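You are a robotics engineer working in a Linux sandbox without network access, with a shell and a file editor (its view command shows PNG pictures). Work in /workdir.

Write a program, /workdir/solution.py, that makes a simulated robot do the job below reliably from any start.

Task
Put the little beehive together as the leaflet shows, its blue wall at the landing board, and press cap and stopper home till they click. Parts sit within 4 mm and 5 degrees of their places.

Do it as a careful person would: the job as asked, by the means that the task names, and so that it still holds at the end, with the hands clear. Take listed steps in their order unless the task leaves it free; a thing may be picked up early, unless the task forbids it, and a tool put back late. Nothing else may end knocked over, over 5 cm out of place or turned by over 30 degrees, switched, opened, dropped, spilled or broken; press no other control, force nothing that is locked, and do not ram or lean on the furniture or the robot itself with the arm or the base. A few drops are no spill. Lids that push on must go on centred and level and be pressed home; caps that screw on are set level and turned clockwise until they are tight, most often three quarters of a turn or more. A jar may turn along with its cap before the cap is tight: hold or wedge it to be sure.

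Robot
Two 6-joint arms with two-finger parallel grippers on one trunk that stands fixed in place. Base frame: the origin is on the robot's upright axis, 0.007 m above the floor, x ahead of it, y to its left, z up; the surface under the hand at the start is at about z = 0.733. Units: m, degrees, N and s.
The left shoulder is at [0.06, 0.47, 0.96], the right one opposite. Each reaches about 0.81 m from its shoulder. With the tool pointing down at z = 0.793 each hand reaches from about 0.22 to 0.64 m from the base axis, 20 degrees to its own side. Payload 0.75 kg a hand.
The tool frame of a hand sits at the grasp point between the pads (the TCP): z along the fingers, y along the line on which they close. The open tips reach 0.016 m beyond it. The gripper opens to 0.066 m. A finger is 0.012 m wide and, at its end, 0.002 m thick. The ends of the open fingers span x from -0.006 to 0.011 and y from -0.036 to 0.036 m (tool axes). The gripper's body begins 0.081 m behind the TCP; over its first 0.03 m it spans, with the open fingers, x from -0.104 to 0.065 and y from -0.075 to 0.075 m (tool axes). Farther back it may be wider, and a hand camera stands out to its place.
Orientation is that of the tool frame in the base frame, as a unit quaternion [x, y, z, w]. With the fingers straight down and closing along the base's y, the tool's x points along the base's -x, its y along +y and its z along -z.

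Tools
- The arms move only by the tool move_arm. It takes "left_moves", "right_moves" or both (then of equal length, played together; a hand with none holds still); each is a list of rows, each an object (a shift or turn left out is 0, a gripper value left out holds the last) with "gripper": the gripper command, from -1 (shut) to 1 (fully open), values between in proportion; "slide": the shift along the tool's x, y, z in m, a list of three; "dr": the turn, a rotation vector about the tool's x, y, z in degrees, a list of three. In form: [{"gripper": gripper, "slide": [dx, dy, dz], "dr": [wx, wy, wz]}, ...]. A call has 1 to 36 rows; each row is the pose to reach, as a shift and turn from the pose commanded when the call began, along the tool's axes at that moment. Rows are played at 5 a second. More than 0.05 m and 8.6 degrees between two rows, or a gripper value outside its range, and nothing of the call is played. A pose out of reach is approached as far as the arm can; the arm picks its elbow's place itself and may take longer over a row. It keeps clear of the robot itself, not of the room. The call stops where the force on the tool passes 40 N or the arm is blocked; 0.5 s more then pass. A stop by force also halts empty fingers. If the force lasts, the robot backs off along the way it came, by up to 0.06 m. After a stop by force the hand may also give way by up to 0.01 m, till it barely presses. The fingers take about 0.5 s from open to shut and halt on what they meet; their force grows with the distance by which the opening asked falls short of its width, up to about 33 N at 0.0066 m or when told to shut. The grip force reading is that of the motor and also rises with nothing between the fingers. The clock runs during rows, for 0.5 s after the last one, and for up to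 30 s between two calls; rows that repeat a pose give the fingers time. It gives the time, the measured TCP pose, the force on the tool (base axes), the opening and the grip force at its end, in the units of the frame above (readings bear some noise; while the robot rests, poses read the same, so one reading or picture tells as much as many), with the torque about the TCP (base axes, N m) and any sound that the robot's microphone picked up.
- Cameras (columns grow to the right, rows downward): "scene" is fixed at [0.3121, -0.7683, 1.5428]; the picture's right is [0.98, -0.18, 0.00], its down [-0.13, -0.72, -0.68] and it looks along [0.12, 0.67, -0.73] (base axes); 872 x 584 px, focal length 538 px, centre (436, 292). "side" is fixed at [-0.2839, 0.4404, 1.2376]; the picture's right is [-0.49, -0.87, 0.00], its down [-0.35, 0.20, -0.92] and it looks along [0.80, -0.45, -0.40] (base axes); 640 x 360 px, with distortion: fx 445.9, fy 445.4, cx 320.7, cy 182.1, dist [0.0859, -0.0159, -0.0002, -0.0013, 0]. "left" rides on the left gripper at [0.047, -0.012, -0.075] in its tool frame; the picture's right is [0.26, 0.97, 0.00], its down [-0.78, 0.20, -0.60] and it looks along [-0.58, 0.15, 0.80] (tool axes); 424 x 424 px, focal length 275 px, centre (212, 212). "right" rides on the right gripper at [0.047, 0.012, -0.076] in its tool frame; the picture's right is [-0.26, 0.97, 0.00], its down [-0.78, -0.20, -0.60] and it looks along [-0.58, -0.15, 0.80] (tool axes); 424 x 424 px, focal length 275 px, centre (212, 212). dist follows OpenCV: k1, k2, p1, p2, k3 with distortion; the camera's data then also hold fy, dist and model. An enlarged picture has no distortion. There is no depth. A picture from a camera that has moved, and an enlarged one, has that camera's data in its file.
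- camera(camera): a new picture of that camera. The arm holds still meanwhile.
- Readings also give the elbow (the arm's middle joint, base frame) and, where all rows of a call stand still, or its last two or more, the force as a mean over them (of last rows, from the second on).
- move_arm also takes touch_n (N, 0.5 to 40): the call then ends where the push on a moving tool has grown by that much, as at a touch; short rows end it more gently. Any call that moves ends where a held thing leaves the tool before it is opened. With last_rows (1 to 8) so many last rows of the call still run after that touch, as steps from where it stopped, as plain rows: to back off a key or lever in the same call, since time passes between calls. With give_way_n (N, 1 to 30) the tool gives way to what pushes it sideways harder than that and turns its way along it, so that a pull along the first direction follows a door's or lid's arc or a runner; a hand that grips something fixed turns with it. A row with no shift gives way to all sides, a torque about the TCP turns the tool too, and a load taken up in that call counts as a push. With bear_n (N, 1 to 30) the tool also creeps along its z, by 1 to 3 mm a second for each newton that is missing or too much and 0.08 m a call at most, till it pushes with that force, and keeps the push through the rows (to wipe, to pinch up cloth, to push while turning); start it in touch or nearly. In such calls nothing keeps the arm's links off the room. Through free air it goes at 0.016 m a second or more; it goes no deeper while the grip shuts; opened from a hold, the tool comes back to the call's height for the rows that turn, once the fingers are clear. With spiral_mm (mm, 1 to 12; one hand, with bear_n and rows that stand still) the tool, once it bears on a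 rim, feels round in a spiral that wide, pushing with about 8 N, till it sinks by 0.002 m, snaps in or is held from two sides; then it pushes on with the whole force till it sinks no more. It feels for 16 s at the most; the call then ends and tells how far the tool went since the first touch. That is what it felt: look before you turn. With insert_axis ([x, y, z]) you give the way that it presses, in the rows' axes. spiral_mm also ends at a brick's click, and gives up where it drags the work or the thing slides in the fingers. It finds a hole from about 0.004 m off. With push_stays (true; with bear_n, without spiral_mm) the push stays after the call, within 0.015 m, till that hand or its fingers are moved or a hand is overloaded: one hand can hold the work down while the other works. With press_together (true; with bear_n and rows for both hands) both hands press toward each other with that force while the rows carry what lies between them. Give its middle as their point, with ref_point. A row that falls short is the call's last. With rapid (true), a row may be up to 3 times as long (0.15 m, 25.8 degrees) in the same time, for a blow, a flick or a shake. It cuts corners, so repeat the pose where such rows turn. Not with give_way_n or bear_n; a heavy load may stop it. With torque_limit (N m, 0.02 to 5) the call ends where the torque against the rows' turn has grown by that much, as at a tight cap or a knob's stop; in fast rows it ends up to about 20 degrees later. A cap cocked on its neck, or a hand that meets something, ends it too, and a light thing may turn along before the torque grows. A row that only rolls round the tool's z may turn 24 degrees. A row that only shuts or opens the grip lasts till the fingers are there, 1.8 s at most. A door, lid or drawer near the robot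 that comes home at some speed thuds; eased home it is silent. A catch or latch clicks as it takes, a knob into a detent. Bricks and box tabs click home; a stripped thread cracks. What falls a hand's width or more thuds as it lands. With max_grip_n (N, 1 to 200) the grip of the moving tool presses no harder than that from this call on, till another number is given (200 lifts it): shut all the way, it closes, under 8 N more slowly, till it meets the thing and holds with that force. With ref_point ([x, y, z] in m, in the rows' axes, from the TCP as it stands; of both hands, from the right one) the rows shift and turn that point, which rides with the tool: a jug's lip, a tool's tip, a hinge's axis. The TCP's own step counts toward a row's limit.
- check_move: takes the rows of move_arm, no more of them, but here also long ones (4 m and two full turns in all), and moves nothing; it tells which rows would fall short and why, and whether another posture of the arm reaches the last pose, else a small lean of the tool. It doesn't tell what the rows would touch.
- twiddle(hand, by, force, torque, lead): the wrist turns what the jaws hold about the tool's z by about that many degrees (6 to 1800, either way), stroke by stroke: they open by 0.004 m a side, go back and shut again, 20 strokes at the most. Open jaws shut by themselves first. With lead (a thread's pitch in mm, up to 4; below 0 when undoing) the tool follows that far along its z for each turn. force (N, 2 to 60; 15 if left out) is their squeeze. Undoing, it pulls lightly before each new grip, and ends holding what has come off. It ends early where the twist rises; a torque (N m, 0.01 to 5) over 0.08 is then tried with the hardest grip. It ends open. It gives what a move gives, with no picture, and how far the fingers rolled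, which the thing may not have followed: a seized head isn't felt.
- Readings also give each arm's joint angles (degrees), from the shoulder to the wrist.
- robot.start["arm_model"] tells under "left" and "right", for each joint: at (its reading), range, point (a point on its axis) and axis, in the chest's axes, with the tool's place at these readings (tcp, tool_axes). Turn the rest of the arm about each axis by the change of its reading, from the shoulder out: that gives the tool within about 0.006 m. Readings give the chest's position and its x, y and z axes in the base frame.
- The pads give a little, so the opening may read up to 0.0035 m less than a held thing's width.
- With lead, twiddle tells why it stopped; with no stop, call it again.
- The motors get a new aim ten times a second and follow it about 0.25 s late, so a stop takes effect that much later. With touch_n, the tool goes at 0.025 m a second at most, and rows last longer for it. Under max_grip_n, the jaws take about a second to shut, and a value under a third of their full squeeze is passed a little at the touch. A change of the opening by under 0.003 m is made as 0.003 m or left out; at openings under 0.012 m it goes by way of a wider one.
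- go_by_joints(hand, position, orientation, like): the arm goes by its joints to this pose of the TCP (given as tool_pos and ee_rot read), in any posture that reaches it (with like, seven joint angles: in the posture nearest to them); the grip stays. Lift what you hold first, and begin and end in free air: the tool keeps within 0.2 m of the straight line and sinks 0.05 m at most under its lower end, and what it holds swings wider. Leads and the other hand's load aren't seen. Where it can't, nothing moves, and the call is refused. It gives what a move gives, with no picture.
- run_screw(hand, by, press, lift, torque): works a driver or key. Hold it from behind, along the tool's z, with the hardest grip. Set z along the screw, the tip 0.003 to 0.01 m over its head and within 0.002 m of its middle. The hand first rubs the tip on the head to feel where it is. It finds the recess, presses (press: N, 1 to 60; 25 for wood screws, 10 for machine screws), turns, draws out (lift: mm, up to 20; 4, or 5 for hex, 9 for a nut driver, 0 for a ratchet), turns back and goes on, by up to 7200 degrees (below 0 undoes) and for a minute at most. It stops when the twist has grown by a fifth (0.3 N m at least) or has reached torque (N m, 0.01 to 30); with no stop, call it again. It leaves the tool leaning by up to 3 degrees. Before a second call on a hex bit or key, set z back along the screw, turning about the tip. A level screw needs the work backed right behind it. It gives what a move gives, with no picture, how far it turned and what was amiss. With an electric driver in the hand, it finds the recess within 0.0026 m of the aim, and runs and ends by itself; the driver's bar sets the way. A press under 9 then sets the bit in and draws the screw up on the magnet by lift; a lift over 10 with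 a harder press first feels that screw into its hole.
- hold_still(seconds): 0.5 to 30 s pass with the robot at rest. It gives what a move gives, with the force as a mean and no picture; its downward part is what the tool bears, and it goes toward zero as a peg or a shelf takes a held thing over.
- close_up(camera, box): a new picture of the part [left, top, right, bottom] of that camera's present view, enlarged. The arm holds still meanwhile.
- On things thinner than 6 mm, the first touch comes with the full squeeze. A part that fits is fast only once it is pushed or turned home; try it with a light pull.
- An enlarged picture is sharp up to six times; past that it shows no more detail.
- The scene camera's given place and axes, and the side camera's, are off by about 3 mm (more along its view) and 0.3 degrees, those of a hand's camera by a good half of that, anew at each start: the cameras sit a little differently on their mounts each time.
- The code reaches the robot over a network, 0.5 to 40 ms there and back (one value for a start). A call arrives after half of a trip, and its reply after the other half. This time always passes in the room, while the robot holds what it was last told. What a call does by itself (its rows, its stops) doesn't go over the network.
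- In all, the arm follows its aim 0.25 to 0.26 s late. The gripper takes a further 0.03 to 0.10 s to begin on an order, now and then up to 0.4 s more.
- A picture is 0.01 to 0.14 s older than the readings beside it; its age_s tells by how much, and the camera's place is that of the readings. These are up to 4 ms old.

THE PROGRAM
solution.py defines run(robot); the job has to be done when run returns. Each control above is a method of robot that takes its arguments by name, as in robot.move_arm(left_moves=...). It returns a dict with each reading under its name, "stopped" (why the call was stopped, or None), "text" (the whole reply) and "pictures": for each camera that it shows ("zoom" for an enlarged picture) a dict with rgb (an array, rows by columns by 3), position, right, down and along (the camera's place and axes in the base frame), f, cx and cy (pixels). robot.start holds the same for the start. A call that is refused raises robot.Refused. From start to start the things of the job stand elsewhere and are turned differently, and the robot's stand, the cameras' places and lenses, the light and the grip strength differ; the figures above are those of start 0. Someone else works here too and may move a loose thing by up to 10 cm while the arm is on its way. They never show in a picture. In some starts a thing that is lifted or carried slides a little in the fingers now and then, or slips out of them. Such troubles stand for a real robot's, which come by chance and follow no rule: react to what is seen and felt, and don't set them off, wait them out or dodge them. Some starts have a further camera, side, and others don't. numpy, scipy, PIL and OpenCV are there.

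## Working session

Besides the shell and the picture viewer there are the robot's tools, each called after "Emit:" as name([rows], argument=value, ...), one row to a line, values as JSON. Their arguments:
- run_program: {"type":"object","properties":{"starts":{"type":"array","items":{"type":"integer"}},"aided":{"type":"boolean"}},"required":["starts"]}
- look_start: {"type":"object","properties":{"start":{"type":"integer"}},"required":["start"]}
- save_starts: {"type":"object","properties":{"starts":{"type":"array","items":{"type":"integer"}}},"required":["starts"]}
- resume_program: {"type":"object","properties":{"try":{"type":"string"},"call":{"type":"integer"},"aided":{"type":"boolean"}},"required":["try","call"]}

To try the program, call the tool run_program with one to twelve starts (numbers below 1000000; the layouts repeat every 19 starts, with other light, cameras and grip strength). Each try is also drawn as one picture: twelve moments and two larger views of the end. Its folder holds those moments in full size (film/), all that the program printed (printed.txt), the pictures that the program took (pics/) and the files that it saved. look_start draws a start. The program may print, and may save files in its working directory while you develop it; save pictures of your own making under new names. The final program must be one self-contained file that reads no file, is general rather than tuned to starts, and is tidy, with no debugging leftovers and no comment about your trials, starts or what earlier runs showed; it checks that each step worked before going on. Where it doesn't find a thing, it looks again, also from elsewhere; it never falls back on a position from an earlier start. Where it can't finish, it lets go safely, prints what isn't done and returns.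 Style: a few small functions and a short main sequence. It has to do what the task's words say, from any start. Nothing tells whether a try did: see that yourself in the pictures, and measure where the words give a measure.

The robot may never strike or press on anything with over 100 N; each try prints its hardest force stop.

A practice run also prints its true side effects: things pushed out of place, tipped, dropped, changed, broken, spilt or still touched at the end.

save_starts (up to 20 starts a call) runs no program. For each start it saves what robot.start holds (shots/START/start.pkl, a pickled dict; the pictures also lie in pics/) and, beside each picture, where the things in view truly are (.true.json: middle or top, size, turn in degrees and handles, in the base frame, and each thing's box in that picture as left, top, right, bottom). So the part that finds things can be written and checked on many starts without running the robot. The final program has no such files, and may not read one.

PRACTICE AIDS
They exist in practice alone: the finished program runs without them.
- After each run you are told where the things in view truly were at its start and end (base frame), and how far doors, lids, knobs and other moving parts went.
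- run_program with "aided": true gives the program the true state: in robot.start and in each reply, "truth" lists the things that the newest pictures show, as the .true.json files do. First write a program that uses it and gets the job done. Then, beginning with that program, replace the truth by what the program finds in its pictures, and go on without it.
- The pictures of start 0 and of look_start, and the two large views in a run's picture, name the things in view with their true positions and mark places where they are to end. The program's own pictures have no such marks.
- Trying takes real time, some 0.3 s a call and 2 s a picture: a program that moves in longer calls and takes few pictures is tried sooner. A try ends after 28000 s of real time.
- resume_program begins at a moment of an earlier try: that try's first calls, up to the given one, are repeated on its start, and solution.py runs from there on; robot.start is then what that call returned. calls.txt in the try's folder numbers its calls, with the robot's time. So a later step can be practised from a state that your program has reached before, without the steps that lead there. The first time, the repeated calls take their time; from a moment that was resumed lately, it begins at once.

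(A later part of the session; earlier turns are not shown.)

```bash
cd /workdir && cat src/e_arm.py src/g_ways.py
```

```text
# ---------------------------------------------------------------- one arm

class Friction:
    """A joint rests anywhere in a band about its command; this keeps track of the bands' middles and half widths."""

    HALF = np.array([0.1, 0.8, 0.3, 0.2, 0.2, 0.2]) * DEG
    DRIFT = np.array([[0.08, 0.3, 0.25, 0.15, 0.2, 0.1], [0.01, 0.12, 0.04, 0.02, 0.02, 0.02]]).T * DEG

    def __init__(self):
        self.bands = np.c_[np.zeros(6), self.HALF]
        self.covariance = np.eye(2) * np.c_[np.full(6, DEG), self.HALF / 2][:, None] ** 2

    def lag(self, sense):
        """How far the joints trail their commands, when they turn forward (1), back (-1) or are to rest (0)."""
        return self.bands[:, 0] - sense * self.bands[:, 1]

    def learn(self, sense, lag, went):
        self.covariance += np.eye(2) * self.DRIFT[:, None] ** 2 * (0.02 + np.abs(went[:5]).max() / (30 * DEG))
        stuck = sense * went < 0.06 * DEG
        miss = lag - self.lag(sense) - stuck * sense * self.HALF / 8
        for j in np.nonzero(sense)[0]:
            row = np.array([1, -sense[j]])
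            gain = self.covariance[j] @ row / (row @ self.covariance[j] @ row + (0.08 * DEG) ** 2)
            self.bands[j] += gain * miss[j]
            self.covariance[j] -= np.outer(gain, row @ self.covariance[j]) * (not stuck[j])
        self.bands[:, 1] = np.clip(self.bands[:, 1], 0, 2.5 * self.HALF)


class Arm:
    """Moves one hand to true poses, allowing for joint friction and for the errors of the readings."""

    LOCAL = np.r_[[0.6 * MM] * 3, [0.2 * DEG] * 3] ** 2
    PRIOR = np.r_[np.array([0.5, 0.8, 0.8, 1.5, 1.5, 1.2, 0.4, 0.4, 0.4, 0.4, 0.7, 0.3, 0.3, 0.3, 0.15, 0.15]) * DEG,
                  [8 * MM] * 3, [0.6 * MM] * 3] ** 2

    def __init__(self, robot, side):
        start = robot.start
        self.robot, self.side = robot, side
        self.origin = start["chest position"] + np.array(start["arm_model"][side]["point"][1]) @ start["chest axes"]
        self.errors, self.covariance = np.zeros(28), np.diag(np.r_[self.LOCAL, self.PRIOR])
        self.friction, self.short = Friction(), np.zeros(6)  # by how much the joints last fell short while in touch
        self.held, self.hold = None, None  # the part in the hand, and the tool's pose in that part's frame
        self.clicked = self.thudded = self.shut = False
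        self.note(start)
        self.aim = self.read
        view = View(start["pictures"][side])
        fit([view], [Body("fingers", OPEN_FINGERS, self.read)], [Play([view], spread(2, 0.2))], limits=(18, 9, 4), spacing=3)
        self.view, self.mount = view, inv(self.read) @ view.T

    @property
    def shoulder(self):
        return self.origin + self.errors[22:25]

    @property
    def lens(self):
        self.view.T = self.T @ self.mount
        return self.view

    def note(self, reply):
        self.read = pose(reply[self.side + "_tool_pos"], Rotation.from_quat(reply[self.side + "_ee_rot"]).as_matrix())
        self.q = backward(self.origin, self.read)
        self.gap = reply[self.side + "_finger_gap"] / MM
        self.force = np.array(reply[self.side + "_wrist_force"])
        self.T, self.moved = nudged(self.read, self.effects(self.q) @ self.errors), True
        if self.held:
            self.held.T = self.T @ inv(self.hold)

    def effects(self, q):
        """How each kind of error moves the tool: a local one, joint zeros and gains, base and tool."""
        T, J = forward(self.shoulder, q)[0], jacobian(self.shoulder, q)
        lean = np.vstack([np.cross(np.eye(3), T[:3, 3] - self.shoulder).T, np.eye(3)])
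        tool = np.kron(np.eye(2), T[:3, :3])
        return np.hstack([np.eye(6), J, J * (q - [0, 0.5, 1.2, 0, 1.2, 0]), lean[:, :2], tool[:, 3:5],
                          np.eye(6)[:, :3], tool[:, :3]])

    def play(self, riders):
        """The play of the hand's pose, for the views and bodies that ride on it."""
        self.covariance[:6, :6] += np.diag(self.LOCAL) / 2
        A = self.effects(self.q)
        return Play(riders, np.linalg.cholesky(A @ self.covariance @ A.T), self.T[:3, 3])

    def learn(self, play):
        """Takes in where the pictures have put that play."""
        A, before = self.effects(self.q), play.basis @ play.basis.T
        gain = self.covariance @ A.T @ inv(before)
        self.errors += gain @ (offset(self.read, nudged(self.T, play.basis @ play.amount)) - A @ self.errors)
        self.covariance -= gain @ (before - play.doubt) @ gain.T
        self.T, self.moved = nudged(self.read, A @ self.errors), False

    def joints_for(self, T):
        """The joint readings at which the hand truly has this pose."""
        q = backward(self.shoulder, T)
        for _ in range(2):
            q = backward(self.origin, nudged(T, -self.effects(q) @ self.errors))
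        return q

    def send(self, aims, gap=None):
        """Plays commanded poses and sets the finger gap near their end."""
        for done in range(0, len(aims), 36):
            chunk = np.array(aims[done:done + 36])
            rows = [{"slide": D[:3, 3].tolist(), "dr": (rotvec(D[:3, :3]) / DEG).tolist()} for D in inv(self.aim) @ chunk]
            if gap is not None and done + 36 >= len(aims):
                rows[-3:][0]["gripper"] = float(np.clip(gap / 33 - 1, -1, 1))
                self.shut = gap == 0
            reply = self.robot.move_arm(**{self.side + "_moves": rows})
            self.note(reply)
            self.aim = self.read if reply["stopped"] else chunk[-1]
            self.clicked |= "snap" in reply["text"] or "click" in reply["text"]
            self.thudded |= "thud" in reply["text"]
            if reply["stopped"]:
                raise Trouble(reply["stopped"])

    def follow(self, postures, gap=None, free=True):
        """Goes through joint postures, each joint led by the lag that its friction causes."""
        before, mark, sense, aims, ordered = self.q, self.q, np.zeros(6), [self.aim], backward(self.origin, self.aim)
        for q in postures:
            moves = np.abs(q - mark) > 0.01 * DEG
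            sense, mark = np.where(moves, np.sign(q - mark), sense), np.where(moves, q, mark)
            last, ordered = ordered, np.clip(q - self.friction.lag(sense), LIMITS[0] + DEG, LIMITS[1])
            rows = int(abs(np.log(ordered[2] / last[2])) / 0.08) + 1  # a stretched elbow that bends fast reads as a blow
            for T in forward(self.origin, np.linspace(last, ordered, rows + 1)[1:])[0]:
                aims += line(aims[-1], T, 48, 8.3)
        if apart(*aims[-2:])[0] < 2:  # the motors pass over so small a step unless the hand rolls as well
            aims.insert(-1, aims[-1] @ turn("z", -0.55 * (sense[5] or 1)))
        self.send(aims[1:], gap)
        keep = np.exp(-np.abs(self.q - before).max() / (40 * DEG))
        self.errors[:6] *= keep
        self.covariance[:6] *= keep
        self.covariance[:, :6] *= keep
        self.covariance[:6, :6] += np.diag(self.LOCAL) * (1 - keep ** 2)
        if free:
            self.friction.learn(sense, self.q - ordered, self.q - before)
        self.short = np.clip(postures[-1] - self.q, -DEG, DEG) * (not free)

    def glide(self, T, step=15, gap=None, free=True):
        """Moves in a straight line, by so many millimetres a row."""
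        self.follow([self.joints_for(P) for P in line(self.T, T, step, 5)], gap, free)

    def lever(self, q):
        """How the finger tips move with each joint."""
        J = jacobian(self.shoulder, q)
        return J[:3] + np.cross(J[3:].T, forward(self.shoulder, q)[0][:3, :3] @ PINCH * MM).T

    def haul(self, tools, force, lead=0):
        """Goes through tool poses with the joints led so far that the finger tips push with a force, and eases off.

        Gives by how much the joints still fell short.
        """
        postures = [self.joints_for(T) for a, b in zip([self.T, *tools], tools) for T in line(a, b, 6, 3)]
        postures += postures[-1:] * max(5 - len(postures), 1)
        self.follow([q + min((k + 1) / 4, 1) * (lead + force @ self.lever(q) / STIFFNESS) for k, q in enumerate(postures)], free=False)
        log('   hauled', force, 'read', self.force, 'gap', self.gap, 'short', offset(self.T, tools[-1]) * SC)
        short = postures[-1] - self.q
        self.follow([self.q], free=False)
        return short

    def settle(self, T, points, slack, tries=12, free=True):
        """Creeps up on a pose till these points of the tool frame lie within the slack (mm, base axes)."""
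        slack, goal = np.broadcast_to(slack, 3) * MM, apply(T, points)
        for attempt in range(tries + 1):
            now = apply(self.T, points)
            miss = (goal - now) / slack
            if np.linalg.norm(miss, axis=1).max() < 1 + 0.08 * attempt or attempt == tries:
                break
            J = jacobian(self.shoulder, self.q)
            rows = np.vstack([(J[:3] + np.cross(J[3:].T, p - self.T[:3, 3]).T) / slack[:, None] for p in now])
            rows = np.vstack([rows / np.sqrt(len(now)), J[3:] / (0.6 * DEG)])
            want = np.r_[miss.ravel() / np.sqrt(len(now)), offset(self.T, T)[3:] / (0.6 * DEG)]
            self.follow([self.q + self.short + self.fewest_joints(rows, want)], free=free)
        return np.linalg.norm(miss, axis=1).max()

    def fewest_joints(self, rows, want):
        """The joint step that best meets rows @ step = want, given that each joint that moves scatters."""
        best, scatter = (np.inf, None), (rows ** 2).sum(0) * (0.05 * DEG) ** 2
        for used in map(np.array, list(itertools.product((False, True), repeat=6))[1:]):
            A, step = rows[:, used], np.zeros(6)
            step[used] = np.linalg.solve(A.T @ A + np.eye(used.sum()) / (6 * DEG) ** 2, A.T @ want)
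            cost = ((rows @ step - want) ** 2).sum() + scatter[used].sum()
            best = min(best, (cost, step), key=first)
        return best[1]

    def grip(self, gap):
        self.send([self.aim] * 2, gap)

    def bodies(self):
        """The arm as solids that hide things from the cameras."""
        _, elbow, wrist = forward(self.shoulder, self.q)
        waist = about("z", self.q[0])
        return [*(Body("finger", FINGERS[s], self.T @ shift(y=s * self.gap / 2)) for s in (-1, 1)),
                Body("palm", PALM, self.T),
                Body("forearm", LINK, pose(elbow, waist @ about("y", self.q[1] + self.q[2]))),
                Body("upper arm", LINK, pose(self.shoulder, waist @ about("y", self.q[1] + CRANK)))]

    def balls(self, postures=None, gap=None):
        """Balls that cover the arm and its load."""
        hand = hand_balls(self.gap if gap is None else gap)
        if self.held:
            hand = np.vstack([hand, placed(inv(self.hold), self.held.shape.balls)])
        return arm_balls(self.shoulder, backward(self.shoulder, self.T[None]) if postures is None else postures, hand)
# ---------------------------------------------------------------- ways through free air

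def joint_way(arm, start, end):
    """Postures from one to another, a row apart, easing in and out."""
    T = forward(arm.shoulder, np.linspace(start, end, 7))[0]
    rows = int(6 * max(max(mm / 28, degrees / 5.5) for mm, degrees in map(apart, T, T[1:]))) + 2
    share = np.cumsum(np.minimum(np.minimum(np.arange(rows), np.arange(rows)[::-1]) + 1, 3))
    return start + np.outer(share / share[-1], end - start)


def clearance(bench, arm, postures, gap=None, left_out=()):
    """The room that an arm and its load have at each posture."""
    balls = arm.balls(postures, gap)
    return np.minimum(room(balls, bench.obstacles(*left_out)), room_between(balls, bench.other(arm).balls()))


def detours(random):
    """Ways to leave a tool pose: up or back at first, then at random."""
    for up, back in ((0, 0), (50, 0), (0, 60), (120, 0), (80, 80), (-60, 0)):
        yield 0, lambda T: shift(z=up) @ T @ shift(z=-back)
    for _ in range(250):
        twist = spread(45, 14) @ random.normal(size=6) * random.uniform(0.2, 1.5)
        yield random.random(), lambda T: shift(z=25) @ nudged(T, twist) @ shift(z=-15)


def free_way(arm, start, end, clear, random):
    """Postures that link two others by clear stretches, grown from both ends."""
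    outs, ins = [[start]], [[end]]
    for share, leave in detours(random):
        for ways, opposite in ((outs, ins), (ins, outs)):
            way = ways[int(share * len(ways))]
            q = backward(arm.shoulder, leave(forward(arm.shoulder, way[-1])[0]))
            if not np.allclose(q, way[-1]):
                if not (np.isfinite(strain(q)) and clear(way[-1], q)):
                    continue
                ways.append(way := [*way, q])
            for rest in sorted(opposite, key=lambda other: np.abs(other[-1] - q).sum())[:4]:
                if clear(q, rest[-1]):
                    whole = way + rest[::-1] if ways is outs else rest + way[::-1]
                    for k in range(len(whole) - 2, 0, -1):
                        if clear(whole[k - 1], whole[k + 1]):
                            del whole[k]
                    return whole[1:]
    raise Trouble(f"the {arm.side} arm has no free way")


def travel(bench, arm, T, gap=None):
    """Takes a hand to a pose by a way that keeps clear of everything."""
    start, end = backward(arm.shoulder, np.array([arm.T, T]))
    at_ends = np.r_[clearance(bench, arm, start[None]), clearance(bench, arm, end[None])]
    overhang = bench.overhang(arm.balls(np.array([start, end]))).max() + 25 * MM

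    def clear(a, b):
        postures = np.linspace(a, b, 2 * len(joint_way(arm, a, b)))
        if bench.overhang(arm.balls(postures)).max() > overhang:
            return False
        gone = np.linalg.norm(forward(arm.shoulder, postures)[0][:, None, :3, 3] - [arm.T[:3, 3], T[:3, 3]], axis=2)
        return (clearance(bench, arm, postures) > np.minimum((at_ends - 3 * MM + 0.06 * gone).min(1), 22 * MM)).all()

    stations = [arm.q, *(arm.joints_for(forward(arm.shoulder, q)[0]) for q in free_way(arm, start, end, clear, bench.random))]
    arm.follow(np.vstack([joint_way(arm, a, b) for a, b in zip(stations, stations[1:])]), gap)


def park(bench, arm):
    """Folds an arm out of the way, its camera facing the middle of the table; a load stays over the table."""
    posture = np.array([-22, 12, 72, 0, 85, 0] if arm.held else [-66 * np.sign(arm.shoulder[1]), -13, 103, 0, 72, 0]) * DEG
    if np.abs(arm.q - posture).max() > 10 * DEG:
        travel(bench, arm, forward(arm.shoulder, posture)[0])
```

```bash
cd /workdir && ./ev 040_start141 6 | head -150; cat ev lq fl.py; ls runs/040_start141*
```

```text
[235] settle right 0 calls miss 0.27 [-0.1 -0.1 -1.9 -0.1 -0.2 0. ]
[236] settle right 0 calls miss 0.57 [ 0.7 0.5 -0.2 -0.1 -0.1 0.1]
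[238] hauled [-0.1 -3.5 -0. ] read [-11.7 1.5 -2.9] gap 27.5 short [ 1.2 -0.1 1.1 0.3 -0.1 -0.9]
[243] look floor 0.43/1924 moved [ -8.7 -49.8 -0. 0. 0. 9.3] 4 views all 0.42
[246] look floor 0.44/2059 moved [ 0.1 -0.1 0. 0. 0. -0. ] 3 views all 0.41
[248] look cage 0.12/177 moved [-6.2 7. -0.1 0. 0. 0. ] 2 views all 0.34
[248] PRINT the cage is not where it was
--
[287] settle right 0 calls miss 0.20 [-0.4 -0.4 -1.3 -0.4 0.2 0.1]
[288] settle right 0 calls miss 0.34 [-0. 0.5 0.3 -0.1 0. 0.4]
[290] hauled [-0.3 -3.6 -0. ] read [7.3 4.6 2.6] gap 27.9 short [ 1.3 -4.1 2.3 0.2 -0.6 -0.8]
[293] look floor 0.39/1020 moved [-12.2 -51.4 -0.1 0. 0. 4.7] 2 views all 0.39
[297] look floor 0.45/2168 moved [-0.2 -0.1 0. 0. 0. 0. ] 4 views all 0.43
[299] look cage 0.09/208 moved [ 20.8 9.4 6.8 7.5 -15.7 -16.8] 2 views all 0.31
[299] PRINT the cage is not where it was
--
[886] settle right 0 calls miss 0.55 [ 0.3 -0.4 -3.1 0.1 -0.1 0. ]
[887] settle right 0 calls miss 0.89 [-1.3 0.1 -0.4 0.1 0.1 0. ]
[888] SEIZE right gap 24.5
[893] look frame rack 0.46/1410 moved [ 0. 0.1 -0. 0. 0. 0. ] 4 views all 0.40
[896] look feeder 0.35/575 moved [ -0.9 -12.7 -1.4 -9.1 1. -0.1] 3 views all 0.41
[899] look feeder 0.36/396 moved [ 0.1 0. 0. -0.1 -0. 0.1] 3 views all 0.41
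[899] PRINT the feeder has shifted in the fingers
--
[1560] look roof 0.29/926 moved [ 0.3 0. -0. 0. 0. 0. ] 4 views all 0.40
[1560] settle right 0 calls miss 0.26 [ 1. -0.7 -1.4 0.4 0. -0.2]
[1561] settle right 0 calls miss 0.46 [ 0.3 0.5 -0.3 -0.1 0.1 0.4]
[1562] SEIZE right gap 15.6
[1567] look roof 0.34/703 moved [ 1.4 0.1 0.2 -0.5 -1.2 0.1] 4 views all 0.43
[1568] SET_IN right roof at [-0.2 0.5 54.9] z [-0.7 -0. -0.7] y [-0. -1. 0.]
[1569] move_arm ['stopped in row 5 (right hand): the force on the tool passed its limit at 40 N (the readings are from after the stop); the commanded pose is now the meas
[1569] PRINT stopped in row 5 (right hand): the force on the tool passed its limit at 40 N (the readings are from after the stop); the commanded pose is now the measured 
[1569] RECOVER
[1571] move_arm ['stopped in row 10 (right hand): the force on the tool passed its limit at 40 N (the readings are from after the stop); the commanded pose is now the mea
[1571] PRINT stopped in row 10 (right hand): the force on the tool passed its limit at 40 N (the readings are from after the stop); the commanded pose is now the measured
[1571] RECOVER
[1573] move_arm ['stopped in row 11 (right hand): the force on the tool passed its limit at 40 N (the readings are from after the stop); the commanded pose is now the mea
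[1573] PRINT stopped in row 11 (right hand): the force on the tool passed its limit at 40 N (the readings are from after the stop); the commanded pose is now the measured
[1573] RECOVER
[1575] move_arm ['stopped in row 12 (right hand): the force on the tool passed its limit at 40 N (the readings are from after the stop); the commanded pose is now the mea
[1575] PRINT stopped in row 12 (right hand): the force on the tool passed its limit at 40 N (the readings are from after the stop); the commanded pose is now the measured
[1575] RECOVER
[1581] look roof 0.36/687 moved [ 12.6 -3.8 -2.6 -2.5 -11.3 1. ] 4 views all 0.42
[1584] look roof 0.35/738 moved [-0.1 0.1 0.3 -0. 0. -0. ] 3 views all 0.41
[1585] move_arm ['stopped in row 4 (right hand): the force on the tool passed its limit at 40 N (the readings are from after the stop); the commanded pose is now the meas
[1585] PRINT stopped in row 4 (right hand): the force on the tool passed its limit at 40 N (the readings are from after the stop); the commanded pose is now the measured 
[1585] RECOVER
[1591] look roof 0.38/690 moved [ 2. -1.9 -1.2 -0.1 -0.1 0.1] 4 views all 0.42
[1594] look roof 0.35/732 moved [-1. 1.5 2. 0.1 0. -0.1] right [-0.1 0.1 0.5 -0.1 -0.1 -0. ] 3 views all 0.42
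[1595] move_arm ['stopped in row 4 (right hand): the force on the tool passed its limit at 40 N (the readings are from after the stop); the commanded pose is now the meas
[1595] PRINT stopped in row 4 (right hand): the force on the tool passed its limit at 40 N (the readings are from after the stop); the commanded pose is now the measured 
[1595] RECOVER
[1601] look roof 0.38/681 moved [ 1.1 -2. -3. -0.1 -0.1 0.1] 4 views all 0.42
[1604] look roof 0.35/725 moved [-1.4 1.6 1.8 0. 0.2 -0.1] 3 views all 0.43
[1605] move_arm ['stopped in row 6 (right hand): the force on the tool passed its limit at 40 N (the readings are from after the stop); the commanded pose is now the meas
[1605] PRINT stopped in row 6 (right hand): the force on the tool passed its limit at 40 N (the readings are from after the stop); the commanded pose is now the measured 
[1605] RECOVER
[1611] look roof 0.40/643 moved [ 0.7 -0.5 -0.8 -0.2 -0.2 -0. ] 4 views all 0.42
[1614] look roof 0.38/717 moved [-0.4 0.5 0.3 0.1 0.1 0. ] 3 views all 0.44
[1615] move_arm ['stopped in row 4 (right hand): the force on the tool passed its limit at 40 N (the readings are from after the stop); the commanded pose is now the meas
[1615] PRINT stopped in row 4 (right hand): the force on the tool passed its limit at 40 N (the readings are from after the stop); the commanded pose is now the measured 
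[1615] RECOVER
[1621] look roof 0.39/619 moved [ 0.4 0.1 -0.3 0.1 -0.1 0.1] 4 views all 0.42
[1624] look roof 0.38/715 moved [-0.4 0.4 0.3 0.1 0.2 -0. ] 3 views all 0.44
[1625] move_arm ['stopped in row 5 (right hand): the force on the tool passed its limit at 40 N (the readings are from after the stop); the commanded pose is now the meas
[1625] PRINT stopped in row 5 (right hand): the force on the tool passed its limit at 40 N (the readings are from after the stop); the commanded pose is now the measured 
[1625] RECOVER
[1631] look roof 0.36/600 moved [ 0.8 -0.1 0.3 0. -0.1 -0.2] 4 views all 0.42
[1634] look roof 0.36/674 moved [-0. 0.5 0.6 0. -0. -0. ] 3 views all 0.43
[1635] move_arm ['stopped in row 9 (right hand): the force on the tool passed its limit at 40 N (the readings are from after the stop); the commanded pose is now the meas
[1635] PRINT stopped in row 9 (right hand): the force on the tool passed its limit at 40 N (the readings are from after the stop); the commanded pose is now the measured 
[1635] SNAP TIDY call 1635 clock 1437.3
[1635] SET_ASIDE roof
[1636] move_arm ['stopped in row 6 (right hand): the force on the tool passed its limit at 40 N (the readings are from after the stop); the commanded pose is now the meas
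[1636] PRINT stopped in row 6 (right hand): the force on the tool passed its limit at 40 N (the readings are from after the stop); the commanded pose is now the measured 
#!/bin/bash
# ev RUN_start [n]: the lines before each mishap
sed 's/,\? \?"[a-z]* joints allow[^"]*"//' runs/$1/log.txt | grep -v "move_arm \[\]\|\] find\|\] glance" | sed 's/  */ /g; s/ cpu.*//; s/\(\.[0-9]\)[0-9]\{3,\}/\1/g; s/ [0-9]*\]/]/' | grep -B${2:-4} "PRINT [^m]\|leant\|thud\|passed its\|approached as" | cut -c1-${W:-170}
#!/bin/bash
# lq RUN [from [to]]: short log
awk -v a=${2:-0} -v b=${3:-99999} '{n=substr($1,2)+0} n>=a&&n<=b' runs/$1/log.txt | sed 's/,\? \?"[a-z]* joints allow[^"]*"//' | grep -v "move_arm \[\]\|\] settle\|\] find\|\] glance\|SEIZE\|  down \| press \|\] look .* 0\.[2-9][0-9]/" | sed 's/ at \[.*//; s/  */ /g; s/ call [0-9]* clock.*//; s/ cpu.*//; s/\(\.[0-9]\)[0-9]\{3,\}/\1/g' | cut -c1-${W:-150}
"""python3 fl.py RUN from to : joint moves"""
import pickle,numpy as np,sys
np.set_printoptions(precision=0,suppress=True,linewidth=200)
f=open(f'runs/{sys.argv[1]}/follow.pkl','rb')
while True:
    try: d=pickle.load(f)
    except EOFError: break
    if int(sys.argv[2])<=d['n']<=int(sys.argv[3]): P=np.degrees(d['postures']); print(d['n'],d['side'],len(P),'to',P[-1],'got',np.degrees(d['q1']),'ja',np.array(d['ja']),'F',d['F'],'range',P.min(0)[3:],P.max(0)[3:])
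calls.txt
film
film.png
follow.pkl
log.txt
look0003.pkl
look0031.pkl
look0058.pkl
look0077.pkl
look0089.pkl
look0097.pkl
look0101.pkl
look0108.pkl
look0113.pkl
look0118.pkl
look0126.pkl
look0131.pkl
look0138.pkl
look0140.pkl
look0146.pkl
look0150.pkl
look0158.pkl
look0164.pkl
look0167.pkl
look0174.pkl
look0179.pkl
look0184.pkl
look0195.pkl
look0198.pkl
look0204.pkl
look0207.pkl
look0213.pkl
look0216.pkl
look0222.pkl
look0225.pkl
look0230.pkl
look0235.pkl
look0243.pkl
look0246.pkl
look0248.pkl
look0256.pkl
look0259.pkl
look0260.pkl
look0266.pkl
look0274.pkl
look0282.pkl
look0287.pkl
look0293.pkl
look0297.pkl
look0299.pkl
look0307.pkl
look0310.pkl
look0315.pkl
look0320.pkl
look0326.pkl
look0330.pkl
look0336.pkl
look0339.pkl
look0345.pkl
look0348.pkl
look0354.pkl
look0357.pkl
look0363.pkl
look0366.pkl
look0373.pkl
look0378.pkl
look0391.pkl
look0394.pkl
look0400.pkl
look0403.pkl
look0405.pkl
look0411.pkl
look0416.pkl
look0424.pkl
look0427.pkl
look0435.pkl
look0439.pkl
look0454.pkl
look0459.pkl
look0474.pkl
look0479.pkl
look0485.pkl
look0488.pkl
look0490.pkl
look0497.pkl
look0502.pkl
look0509.pkl
look0512.pkl
look0519.pkl
look0523.pkl
look0534.pkl
look0539.pkl
look0546.pkl
look0551.pkl
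look0557.pkl
look0560.pkl
look0562.pkl
look0570.pkl
look0575.pkl
look0582.pkl
look0585.pkl
look0593.pkl
look0598.pkl
look0610.pkl
look0615.pkl
look0626.pkl
look0631.pkl
look0637.pkl
look0640.pkl
look0642.pkl
look0649.pkl
look0654.pkl
look0661.pkl
look0664.pkl
look0672.pkl
look0677.pkl
look0689.pkl
look0694.pkl
look0702.pkl
look0707.pkl
look0713.pkl
look0716.pkl
look0718.pkl
look0721.pkl
look0725.pkl
look0730.pkl
look0738.pkl
look0743.pkl
look0755.pkl
look0760.pkl
look0772.pkl
look0777.pkl
look0784.pkl
look0789.pkl
look0795.pkl
look0798.pkl
look0800.pkl
look0806.pkl
look0810.pkl
look0817.pkl
look0824.pkl
look0828.pkl
look0839.pkl
look0844.pkl
look0850.pkl
look0855.pkl
look0861.pkl
look0867.pkl
look0870.pkl
look0873.pkl
look0877.pkl
look0882.pkl
look0886.pkl
look0893.pkl
look0896.pkl
look0899.pkl
look0905.pkl
look0907.pkl
look0911.pkl
look0919.pkl
look0924.pkl
look0937.pkl
look0942.pkl
look0953.pkl
look0960.pkl
look0969.pkl
look0974.pkl
look0980.pkl
look0983.pkl
look0984.pkl
look0989.pkl
look0993.pkl
look1003.pkl
look1005.pkl
look1012.pkl
look1017.pkl
look1024.pkl
look1029.pkl
look1035.pkl
look1038.pkl
look1039.pkl
look1046.pkl
look1051.pkl
look1058.pkl
look1060.pkl
look1066.pkl
look1070.pkl
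look1083.pkl
look1087.pkl
look1096.pkl
look1101.pkl
look1107.pkl
look1110.pkl
look1112.pkl
look1119.pkl
look1124.pkl
look1132.pkl
look1135.pkl
look1142.pkl
look1146.pkl
look1160.pkl
look1167.pkl
look1174.pkl
look1179.pkl
look1185.pkl
look1188.pkl
look1190.pkl
look1197.pkl
look1202.pkl
look1209.pkl
look1212.pkl
look1219.pkl
look1223.pkl
look1235.pkl
look1240.pkl
look1247.pkl
look1252.pkl
look1258.pkl
look1261.pkl
look1263.pkl
look1270.pkl
look1275.pkl
look1282.pkl
look1285.pkl
look1293.pkl
look1297.pkl
look1309.pkl
look1315.pkl
look1325.pkl
look1330.pkl
look1336.pkl
look1339.pkl
look1341.pkl
look1346.pkl
look1351.pkl
look1358.pkl
look1363.pkl
look1368.pkl
look1376.pkl
look1381.pkl
look1387.pkl
look1390.pkl
look1392.pkl
look1398.pkl
look1403.pkl
look1410.pkl
look1416.pkl
look1421.pkl
look1427.pkl
look1432.pkl
look1438.pkl
look1441.pkl
look1443.pkl
look1448.pkl
look1453.pkl
look1463.pkl
look1468.pkl
look1473.pkl
look1482.pkl
look1487.pkl
look1495.pkl
look1498.pkl
look1500.pkl
look1504.pkl
look1509.pkl
look1517.pkl
look1521.pkl
look1526.pkl
look1532.pkl
look1536.pkl
look1546.pkl
look1548.pkl
look1550.pkl
look1555.pkl
look1560.pkl
look1567.pkl
look1581.pkl
look1584.pkl
look1591.pkl
look1594.pkl
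look1601.pkl
look1604.pkl
look1611.pkl
look1614.pkl
look1621.pkl
look1624.pkl
look1631.pkl
look1634.pkl
look1642.pkl
look1645.pkl
look1648.pkl
look1653.pkl
look1660.pkl
pics
printed.txt
snap0105.pkl
snap0277.pkl
snap0310.pkl
snap0488.pkl
snap0560.pkl
snap0640.pkl
snap0716.pkl
snap0798.pkl
snap0873.pkl
snap0911.pkl
snap0983.pkl
snap1038.pkl
snap1110.pkl
snap1188.pkl
snap1261.pkl
snap1339.pkl
snap1390.pkl
snap1441.pkl
snap1498.pkl
snap1548.pkl
snap1635.pkl
snap1662.pkl
solution.py
```

```bash
cd /workdir && cat src/j_handling.py src/l_main.py src/d_kinematics.py
```

```text
# ---------------------------------------------------------------- taking and passing on

def opening(bench, part, tool, width):
    """The finger gap that leaves the most room both inside and outside the fingers."""
    gaps = np.minimum(width + np.arange(5, 28, 2), 66)
    balls = placed(tool, hand_balls(gaps))
    outside, own = room(balls, bench.obstacles(part)) / MM, room(balls, [part] if part else []) / MM
    inside = (gaps - width) / 2 - 2 * (np.maximum.accumulate(own) - own)
    return gaps[np.argmax(np.minimum(outside + 1, inside) + gaps / 50)]


def look_among(bench, part, guesses, seats=()):
    """Looks which of several guessed poses a part has; gives its support."""
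    return bench.look(part, around(np.vstack([apply(T, part.shape.corners) for T in guesses]), 0), 3, guesses, seats)[part]


def swings(arm, hold):
    """The poses that a part may have come to by sliding and swinging between the fingers."""
    return [arm.T @ shift(*PINCH) @ turn("y", swing) @ shift(z=min(abs(swing), 3)) @ shift(*-PINCH) @ inv(hold)
            for swing in (0, -15, 15, -32, 32, -50, 50, -70, 70)]


def confirm(bench, part, points=None, scale=1.0):
    """Looks at a part, and complains if it or a thing near it does not show where it should be."""
    before = part.base.hold if part.base in bench.arms else None
    support = bench.look(part, points, scale)
    if before is not None:
        slipped = lambda *most: np.greater(apart(before @ shift(*PINCH), part.base.hold @ shift(*PINCH)), most).any()
        if slipped(4, 6) or support[part][0] < 0.2 and support[part][1] > 30:
            support[part] = look_among(bench, part, [part.T, *swings(part.base, before)])
        if slipped(8, 8):
            raise Trouble(f"the {part.name} has shifted in the fingers")
    near = [body for body in bench.resting(part)
            if not body.base and np.linalg.norm(body.middle - part.middle) < body.shape.radius + 0.15]
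    for body in (part, *near):
        if astray(support[body]) and astray(bench.look(body, scale=4)[body]):
            raise Trouble(f"the {body.name} is not where it was")


def locate(bench, part, guesses):
    look_among(bench, part, guesses)
    confirm(bench, part, scale=2)


def pinch(bench, arm, part, k, lean=0):
    """Brings the open fingers round a part by one of its grasps, looking on the way, and shuts them."""
    grasps = grasps_of(part.name)
    grasp, width = grasps.askew(lean)[k], grasps.spans(lean)[k]
    gap = opening(bench, part, part.T @ grasp, width)
    part.misses.append(grasp)
    travel(bench, arm, part.T @ grasp @ shift(z=-50), gap)
    confirm(bench, part, scale=3)
    arm.glide(part.T @ grasp @ shift(z=-22))
    confirm(bench, part, around(apply(part.T @ grasp, PINCH * MM), 30))
    arm.settle(part.T @ grasp @ shift(z=-20), [PINCH * MM], (gap - width) / 4 + 0.5, 3)
    arm.glide(part.T @ grasp, 8, free=False)
    if arm.settle(part.T @ grasp, [PINCH * MM], 1.5, 3, free=False) > 4:
        raise Trouble(f"the fingers do not get round the {part.name}")
    arm.grip(0)
    if grasps.width[k] and not max(grasps.width[k] - 4, 0.8) < arm.gap < width + 3:
        arm.grip(gap)
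        if len(part.misses) > 2 and part in bench.loose():
            let_go(bench, arm, part)
            bench.lose(part)
        raise Trouble(f"the fingers missed the {part.name}")
    part.misses.pop()
    if racked(part) and lean:
        slant = lean_of(part) + lean
        part.T = leaning(part, np.clip(slant, -8, 8))
        arm.glide(part.T @ grasps.askew(slant - lean_of(part))[k], 4, free=False)


def seize(arm, part, k):
    """Notes that the part is now in the hand, with the pinched place squarely between the fingers."""
    at = grasps_of(part.name).at[k]
    A = inv(arm.T) @ part.T @ at
    swing = Rotation.align_vectors([(0, np.sign(A[1, 1]), 0)], [A[:3, 1]])[0].as_rotvec()
    arm.held, arm.hold, part.base = part, at @ inv(nudged(A, np.r_[0, -A[1, 3], 0, swing])), arm


def let_go(bench, arm, part):
    """Opens the fingers as far as there is room, and draws them back."""
    arm.held = None
    arm.grip(opening(bench, part, arm.T, arm.gap + 1))
    arm.glide(arm.T @ shift(z=-32), 10)


def lift_clear(bench, arm, least=LIFT):
    """Raises the hand by at least so much if it can, and on till its load is free of the things about it."""
    tools = np.array([shift(z=height) for height in range(0, 140, 12)]) @ arm.T
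    tools = tools[:max(np.isfinite(np.cumsum(strain(backward(arm.shoulder, tools)))).sum(), 3)]
    tools = tools[min(least // 12, len(tools) - 1):]
    spare = room(placed(tools @ inv(arm.hold), arm.held.shape.balls), bench.obstacles(), 20 * MM) if arm.held else 0
    if least or np.argmax(spare):
        arm.glide(tools[np.argmax(spare)], 6, free=False)


def take(bench, arm, part, k, lean):
    """Picks a part up with one of its grasps; if what it stood in comes along, it is put back."""
    pinch(bench, arm, part, k, lean)
    base, rest, low = part.base, part.T, arm.T
    seize(arm, part, k)
    lift_clear(bench, arm)
    if base and astray(bench.look(base)[base]):
        arm.glide(low, 4, free=False)
        part.base, part.T, part.misses = base, rest, [*part.misses, arm.hold]
        let_go(bench, arm, part)
        raise Trouble(f"the {part.name} sticks in the {base.name}")
    confirm(bench, part, scale=2)
    lift_clear(bench, arm, 0)


def hand_over(bench, giver, onward):
    """Passes a part to the other hand, which takes it by the grasp that is best for what follows."""
    part, taker = giver.held, bench.other(giver)
    k, meeting = plan_meeting(bench, giver, onward)
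    park(bench, taker)
    travel(bench, giver, meeting)
    pinch(bench, taker, part, k)
    seize(taker, part, k)
    let_go(bench, giver, part)
    park(bench, giver)
    return taker


def fetch(bench, part, place):
    """Gets a part into a hand that can set it in its place."""
    grasps = grasps_of(part.name)
    if part.base not in bench.arms:
        confirm(bench, part, scale=3)
        onward = onward_costs(bench, part, place, 3)
        picks = {arm: pick_costs(bench, arm, part) for arm in bench.arms}
        arm = min(bench.arms, key=lambda arm: (picks[arm][0] + onward[arm]).min())
        costs = picks[arm][0] + onward[arm]
        if not np.isfinite(costs.min()):
            bench.urgency *= 2
            raise Trouble(f"the {part.name} is out of reach")
        park(bench, bench.other(arm))
        take(bench, arm, part, costs.argmin(), picks[arm][1][costs.argmin()])
    for later in (2, 1, 0, 0):
        arm = part.base
        onward = onward_costs(bench, part, place, later)[bench.other(arm)]
        direct = place_costs(bench, arm, part, place, arm.hold[None], np.array([arm.gap]))[0][0]
        if direct + grasps.slippage_cost(arm.hold) <= HAND_OVER_COST + 1 + (grasps.beside(arm.hold, arm.gap) + onward).min():
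            break
        hand_over(bench, arm, onward)
    return part.base


# ---------------------------------------------------------------- setting parts in

def put_down(bench, arm, place):
    """Sets the held part on the table."""
    part = arm.held
    seat = place.poses()[place_costs(bench, arm, part, place, arm.hold[None], np.array([arm.gap]))[1][0]]
    travel(bench, arm, shift(z=place.entry + HOVER) @ seat @ arm.hold)
    confirm(bench, part, scale=3)
    arm.glide(shift(z=-2) @ seat @ arm.hold, 5, free=False)
    part.base, part.T = None, seat
    let_go(bench, arm, part)
    confirm(bench, part, scale=3)


def bear_down(arm, limit):
    """Pushes straight down, ever harder, till there is a click or the force reaches the limit, and eases off again."""
    rest, ordered, torque = arm.aim, backward(arm.origin, arm.aim), -arm.lever(arm.q)[2]
    for newtons in range(3, 48, 3):
        if arm.clicked or np.linalg.norm(arm.force) > limit:
            break
        arm.send(line(arm.aim, forward(arm.origin, ordered + newtons * torque / STIFFNESS)[0], 4, 2))
        log('press', newtons, arm.force, arm.T[:3, 3] * 1e3)
    arm.send(line(arm.aim, rest, 10, 4))


def top_of(part, aside=0):
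    """The point of a part's surface straight over its middle, or over a point beside that."""
    column = np.r_[part.middle + aside, 0] + np.outer(np.arange(60, -60, -0.25) * MM, (0, 0, 1, 0))
    return column[np.argmax(room(column[:, None], [part]) <= 0), :3]


def touch_top(bench, arm, part, attitude, aside=0):
    """Sets the tips of the shut fingers on top of a part."""
    above = lambda height: shift(z=height) @ pose(top_of(part, aside), attitude) @ shift(*-PINCH)
    travel(bench, arm, above(25))
    arm.grip(0)
    confirm(bench, part, scale=2)
    arm.settle(above(8), [PINCH * MM], 1.5, 4)
    arm.glide(above(0), 3, free=False)


class Insertion:
    """The way of a held part into the seat that suits the hand best."""

    def __init__(self, bench, arm, place):
        self.bench, self.arm, self.place, self.part = bench, arm, place, arm.held
        self.choice = place_costs(bench, arm, arm.held, place, arm.hold[None], np.array([arm.gap]))[1][0]

    @property
    def seat(self):
        return self.place.poses()[self.choice]

    def tool(self, height):
        return shift(z=height) @ self.seat @ self.place.lean @ self.arm.hold

    def feet(self):
        """How far the part's feet are from where they belong (mm)."""
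        return (apply(self.part.T, self.place.feet) - apply(self.seat, self.place.feet)) / MM

    def approach(self):
        travel(self.bench, self.arm, shift(z=self.place.entry + HOVER) @ self.seat @ self.place.stand_off @ self.arm.hold)
        confirm(self.bench, self.part, scale=3)
        if self.place.entry > self.place.mouth:
            self.arm.settle(self.tool(self.place.entry + 6), apply(inv(self.arm.hold), [(0, 0, 0)]), (1.5, 1.5, 5), 3)

    def enter(self):
        """Tries the mouth, aiming against each miss, till the part's feet are in."""
        arm, mouth, aim = self.arm, self.place.mouth, np.zeros(2)
        look = lambda: confirm(self.bench, self.part, around(apply(shift(z=mouth) @ self.seat, self.place.feet), 22))
        for attempt in range(8):
            aside = shift(*aim + self.bench.random.normal(size=2) * 0.2 * max(attempt - 2, 0))
            arm.glide(aside @ self.tool(mouth + 5), 10)
            look()
            arm.settle(aside @ self.tool(mouth + 3), apply(inv(arm.hold), self.place.feet), (0.7, 0.7, 2))
            arm.glide(aside @ self.tool(mouth - 8), 3, free=False)
            look()
            log('   mouth', offset(self.seat, self.part.T) * SC, self.feet()[:, 2].max() - mouth, aside[:2, 3] * 1e3)
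            if arm.clicked or self.feet()[:, 2].max() < mouth - 3.2 and np.abs(self.feet()[:, :2]).max() < 4:
                return
            aim = np.clip(0.6 * (aim - self.feet()[:, :2].mean(0)), -1.5, 1.5)
        raise Trouble(f"the {self.part.name} does not go in")

    def sink(self):
        """Lowers the part to its seat, or to where it may drop the rest of the way; where it sticks, it is eased and aimed anew."""
        arm, drop = self.arm, self.place.drop
        for beyond in (2, 4, 7, 12):
            arm.glide(self.tool(drop - beyond), 8, free=False)
            confirm(self.bench, self.part)
            height = self.feet()[:, 2].max()
            log('   down', offset(self.seat, self.part.T) * SC, self.arm.force, height)
            if arm.clicked or height < 1.2 * drop + 3 + 3 * self.place.clicks or beyond == 12:
                break
            arm.glide(self.tool(height + 3), 4, free=False)
            arm.settle(self.tool(height + 2), apply(inv(arm.hold), self.place.feet), (0.7, 0.7, 3), 4, free=False)

    def check(self):
        """Looks whether the part that was let go has stayed, from elsewhere too if it hardly shows."""
        bench, part = self.bench, self.part
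        if self.arm.thudded:
            bench.lose(part)
            raise Trouble(f"the {part.name} has fallen")
        guesses = [self.seat, *line(self.seat, part.T, 12, 90)]
        if look_among(bench, part, guesses, [self.seat])[1] < 50 or not self.place.holds(part):
            park(bench, self.arm)
            for _ in outlooks_on(bench, [part.middle]):
                look_among(bench, part, guesses, [self.seat])
                confirm(bench, part, scale=0.5)
        confirm(bench, part, scale=0.5)


def set_in(bench, arm, place):
    """Lowers the held part into its place, presses it home if it is one that clicks, and lets it go."""
    part, way = arm.held, Insertion(bench, arm, place)
    way.approach()
    way.enter()
    way.sink()
    if place.clicks:
        bear_down(arm, 27)
    part.base, arm.thudded, attitude = place.base, False, arm.T[:3, :3]
    let_go(bench, arm, part)
    way.check()
    if place.clicks and not arm.clicked:
        touch_top(bench, arm, part, attitude)
        bear_down(arm, 36)
        arm.glide(shift(z=30) @ arm.T)
    log('   SEATED', part.name, (inv(way.seat) @ part.T)[:3, 3] * 1e3, offset(way.seat, part.T)[3:] / DEG, arm.clicked)
    if not place.holds(part) or place.clicks and not arm.clicked:
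        raise Trouble(f"the {part.name} does not sit right")
# ---------------------------------------------------------------- the job

def free_hand(bench, arm):
    """After a mishap: finds out whether a hand still has its part, and gets it clear of things."""
    part = arm.held
    if part:
        arm.grip(0)
        if arm.clicked:
            part.base = bench.floor
        if arm.gap > 0.8 and part.base is arm:
            lift_clear(bench, arm, 96)
            return locate(bench, part, swings(arm, arm.hold))
        arm.held = None
        if part.base is arm:
            bench.lose(part)
    if arm.shut or clearance(bench, arm, backward(arm.shoulder, arm.T[None]))[0] < 15 * MM:
        let_go(bench, arm, part)
    if arm.T[2, 3] < bench.table.T[2, 3] + 0.18:
        lift_clear(bench, arm, 96)


def recover(bench):
    for arm in sorted(bench.arms, key=lambda arm: arm.held is not None):
        free_hand(bench, arm)
    take_stock(bench)


def persist(bench, step, *arguments):
    """Does a step, and after each mishap sorts things out and tries it again; tells whether it got done."""
    for attempt in range(10):
        try:
            if attempt:
                recover(bench)
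            step(bench, *arguments)
            return True
        except (Trouble, bench.robot.Refused) as trouble:
            print(trouble)
    return False


def empty_hands(bench, wanted=None):
    """Puts down what the hands hold, but for the wanted part."""
    for arm in bench.arms:
        if arm.held not in (None, wanted) and not set_aside(bench, arm.held, footprint(HIVE, [bench.floor.T]), bench.floor.T):
            raise Trouble(f"there is no room for the {arm.held.name}")


def fill(bench, place):
    """Gets a part of the right kind into a place of the hive."""
    spare = [part for part in bench.named(place.name) if all(part is not other.part for other in LEAFLET)]
    if not spare:
        raise Trouble(f"the {place.name} is not to be seen")
    place.base = bench.floor
    part = max(spare, key=lambda part: (part.base is place.base, part.base in bench.arms, not part.base, part.middle[0]))
    if not place.holds(part) or place.clicks and not any(arm.clicked for arm in bench.arms):
        empty_hands(bench, part)
        bring_hive(bench, part, place)
        bring_part(bench, part)
        set_in(bench, fetch(bench, part, place), place)
    place.part, part.base, bench.urgency = part, place.base, 1
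    for arm in bench.arms:
        arm.clicked = False


def stand_back(bench):
    for arm in bench.arms:
        park(bench, arm)


def run(robot):
    bench = Bench(robot)
    if persist(bench, survey):
        for place in LEAFLET:
            if not persist(bench, fill, place):
                break
    for step in (empty_hands, put_rack_back, stand_back):
        persist(bench, step)
    missing = [place.name for place in LEAFLET if not place.part]
    print("Not fitted: " + ", ".join(missing) if missing else "The hive is put together.")
# ---------------------------------------------------------------- kinematics

UPPER_ARM, FOREARM, HAND_LENGTH, CRANK = 0.3059, 0.3, 0.1998, 11.31 * DEG
LIMITS = np.array([[-175, -104, 11.31, -175, -105, -175], [175, 70, 178, 175, 126, 175]]) * DEG
STIFFNESS = np.array([75, 265, 230, 45, 50, 15])  # N m per radian


def about(axis, angles):
    """A stack of rotations about one axis."""
    i, j = {"y": (2, 0), "z": (0, 1)}[axis]
    R = np.broadcast_to(np.eye(3), np.shape(angles) + (3, 3)).copy()
    R[..., i, i] = R[..., j, j] = np.cos(angles)
    R[..., j, i] = np.sin(angles)
    R[..., i, j] = -R[..., j, i]
    return R


def forward(shoulder, q):
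    """Tool poses, elbows and wrists for a stack of joint angles."""
    q = np.moveaxis(np.asarray(q), -1, 0)
    waist = about("z", q[0])
    elbow = shoulder + UPPER_ARM * (waist @ about("y", q[1] + CRANK))[..., 2]
    forearm = waist @ about("y", q[1] + q[2])
    wrist = elbow + FOREARM * forearm[..., 2]
    T = np.broadcast_to(np.eye(4), q.shape[1:] + (4, 4)).copy()
    T[..., :3, :3] = forearm @ about("z", q[3]) @ about("y", q[4]) @ about("z", q[5])
    T[..., :3, 3] = wrist + HAND_LENGTH * T[..., :3, 2]
    return T, elbow, wrist


def backward(shoulder, T):
    """Joint angles, elbow up, for a stack of tool poses; an elbow at its limit means out of reach."""
    w = T[..., :3, 3] - HAND_LENGTH * T[..., :3, 2] - shoulder
    span = (w * w).sum(-1)
    bend = np.arccos(np.clip((span - UPPER_ARM ** 2 - FOREARM ** 2) / (2 * UPPER_ARM * FOREARM), -1, 1))
    q0 = np.arctan2(w[..., 1], w[..., 0])
    q1 = (np.arctan2(np.hypot(w[..., 0], w[..., 1]), w[..., 2]) - CRANK
          - np.arctan2(FOREARM * np.sin(bend), UPPER_ARM + FOREARM * np.cos(bend)))
    R = np.swapaxes(about("z", q0) @ about("y", q1 + bend + CRANK), -1, -2) @ T[..., :3, :3]
    return np.stack([q0, q1, bend + CRANK, np.arctan2(R[..., 1, 2], R[..., 0, 2]),
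                     np.arccos(np.clip(R[..., 2, 2], -1, 1)), np.arctan2(R[..., 2, 1], -R[..., 2, 0])], -1)


def jacobian(shoulder, q):
    T = forward(shoulder, np.vstack([q, q + 1e-5 * np.eye(6)]))[0]
    return np.array([offset(T[0], moved) for moved in T[1:]]).T / 1e-5


def strain(q):
    """How awkward postures are; infinite for those that the arm cannot or should not take."""
    d = q / DEG
    allowed = (((q > LIMITS[0] + 3 * DEG) & (q < LIMITS[1] - 3 * DEG)).all(-1) & (d[..., 1] > -20) & (d[..., 2] > 29)
               & (d[..., 2] < 162) & (d[..., 4] > 15) & (np.abs(d[..., 3]) < 135) & (np.abs(d[..., 0]) < 110))
    cost = ((np.maximum(55 - d[..., 2], 0) / 20) ** 2 + (np.maximum(35 - d[..., 4], 0) / 15) ** 2
            + (np.maximum(d[..., 1] - 60, 0) / 6) ** 2 + (np.maximum(d[..., 4] - 112, 0) / 8) ** 2
            + (np.maximum(np.abs(d[..., 5]) - 155, 0) / 12) ** 2 + (d[..., 3] / 200) ** 2 + (d[..., 5] / 400) ** 2)
    return np.where(allowed, cost, np.inf)


# ---------------------------------------------------------------- the robot's own shape (millimetres)

def finger_tip(sign, half_gap, paint):
    sections = ((16.5, (-1.9, 8.0), (0, 1.3)), (-27.5, (-17.6, 16.8), (4.3, 21.1)))
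    return Solid([(x, sign * (half_gap + y), z) for z, xs, ys in sections for x in xs for y in ys], paint)


def finger_root(sign, half_gap):
    sections = ((-27, (-18, 17), (4, 21.5)), (-45, (-24, 28), (5, 25)), (-72, (-20, 22), (5, 25)))
    return Solid([(x, sign * (half_gap + y), z) for z, xs, ys in sections for x in xs for y in ys], "robot")


OPEN_FINGERS = Shape([part for s in (-1, 1) for part in (finger_tip(s, 33, "black"), finger_root(s, 33))])
FINGERS = {s: Shape([finger_tip(s, 0, "robot"), finger_root(s, 0)]) for s in (-1, 1)}
PALM = Shape([box(18, 76, (-100, -73), "robot"), box((-38, 22), 40, (-225, -100), "robot"),
              box((18, 65), 22, (-95, -70), "robot"), box((-114, -38), 25, (-135, -90), "robot")])
LINK = Shape([box(30, 30, (-30, 330), "robot")])
PINCH, LENS = np.array([3.0, 0.0, 15.0]), np.array([47.0, 0.0, -75.0])
FINGER_BALLS = np.array([(x, y, z, r) for z, r, y, xs in (
    (15, 1.5, 0.9, (-0.5, 6.5)), (10, 2, 2.4, (-2, 7)), (4, 3, 4.1, (-3.5, 2, 7.5)), (-3, 4, 6, (-5, 1.5, 8)),
    (-11, 6, 8.2, (-6, 1, 8)), (-21, 8, 11, (-8, 8)), (-33, 11, 13.5, (-10, 10)), (-47, 13, 15, (-14, 0, 16)),
    (-64, 14, 15, (-9, 9))) for x in xs])
PALM_BALLS = np.array([(0, y, -87, 24) for y in range(-63, 64, 21)] + [
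    (32, 0, -86, 22), (52, -11, -82, 18), (52, 11, -82, 18), (-10, 0, -120, 42), (-8, 0, -160, 48), (0, 0, -200, 52),
    (-55, 0, -118, 24), (-82, -8, -114, 27), (-82, 8, -114, 27), (-97, -8, -108, 26), (-97, 8, -108, 26)])


def hand_balls(gap):
    """Balls (x, y, z, radius) that cover the hand, in the tool frame, for one finger gap or for each of many."""
    finger = FINGER_BALLS + np.multiply.outer(gap, [[0, 0.5, 0, 0]])
    palm = np.broadcast_to(PALM_BALLS, np.shape(gap) + PALM_BALLS.shape)
    return np.concatenate([finger, finger * [1, -1, 1, 1], palm], -2) * MM


def placed(T, balls):
    """Balls carried to each of a stack of poses."""
    centres = balls[..., :3] @ np.swapaxes(T[..., :3, :3], -1, -2) + T[..., None, :3, 3]
    return np.concatenate([centres, np.broadcast_to(balls[..., 3:], centres.shape[:-1] + (1,))], -1)


def arm_balls(shoulder, q, hand):
    """Balls that cover the whole arm, for a stack of postures."""
    T, elbow, wrist = forward(shoulder, q)
    share = np.linspace(0, 0.85, 6)[:, None]
    links = np.concatenate([elbow[:, None] + share * (end - elbow)[:, None] for end in (wrist, shoulder)], 1)
    return np.concatenate([placed(T, hand), np.concatenate([links, np.full_like(links[..., :1], 0.045)], -1)], 1)


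def room(balls, bodies, enough=0.05):
    """For each set of balls, the least distance to the bodies."""
    flat = balls.reshape(-1, 4).T.copy()
    least = np.full(flat.shape[1], enough)
    for body in bodies:
        shape = body.shape
        local = body.T[:3, :3].T @ (flat[:3] - body.middle[:, None])
        near = np.nonzero((np.abs(local) - (shape.high - shape.middle)[:, None]).max(0) < flat[3] + enough)[0]
        local, radius, best = local.take(near, 1), flat[3, near], least[near]
        for middle, half in shape.blocks if len(near) else ():
            d = np.abs(local - (middle - shape.middle)[:, None]) - half[:, None]
            best = np.minimum(best, np.sqrt((np.maximum(d, 0) ** 2).sum(0)) + np.minimum(d.max(0), 0) - radius)
        least[near] = best
    return least.reshape(balls.shape[:-1]).min(-1)


def room_between(a, b):
    """The least distance between sets of balls."""
    p, q = a[..., :3], b[..., :3]
    square = (p * p).sum(-1)[..., :, None] + (q * q).sum(-1)[..., None, :] - 2 * p @ np.swapaxes(q, -1, -2)
    return (np.sqrt(np.abs(square)) - a[..., :, None, 3] - b[..., None, :, 3]).min((-1, -2))
```

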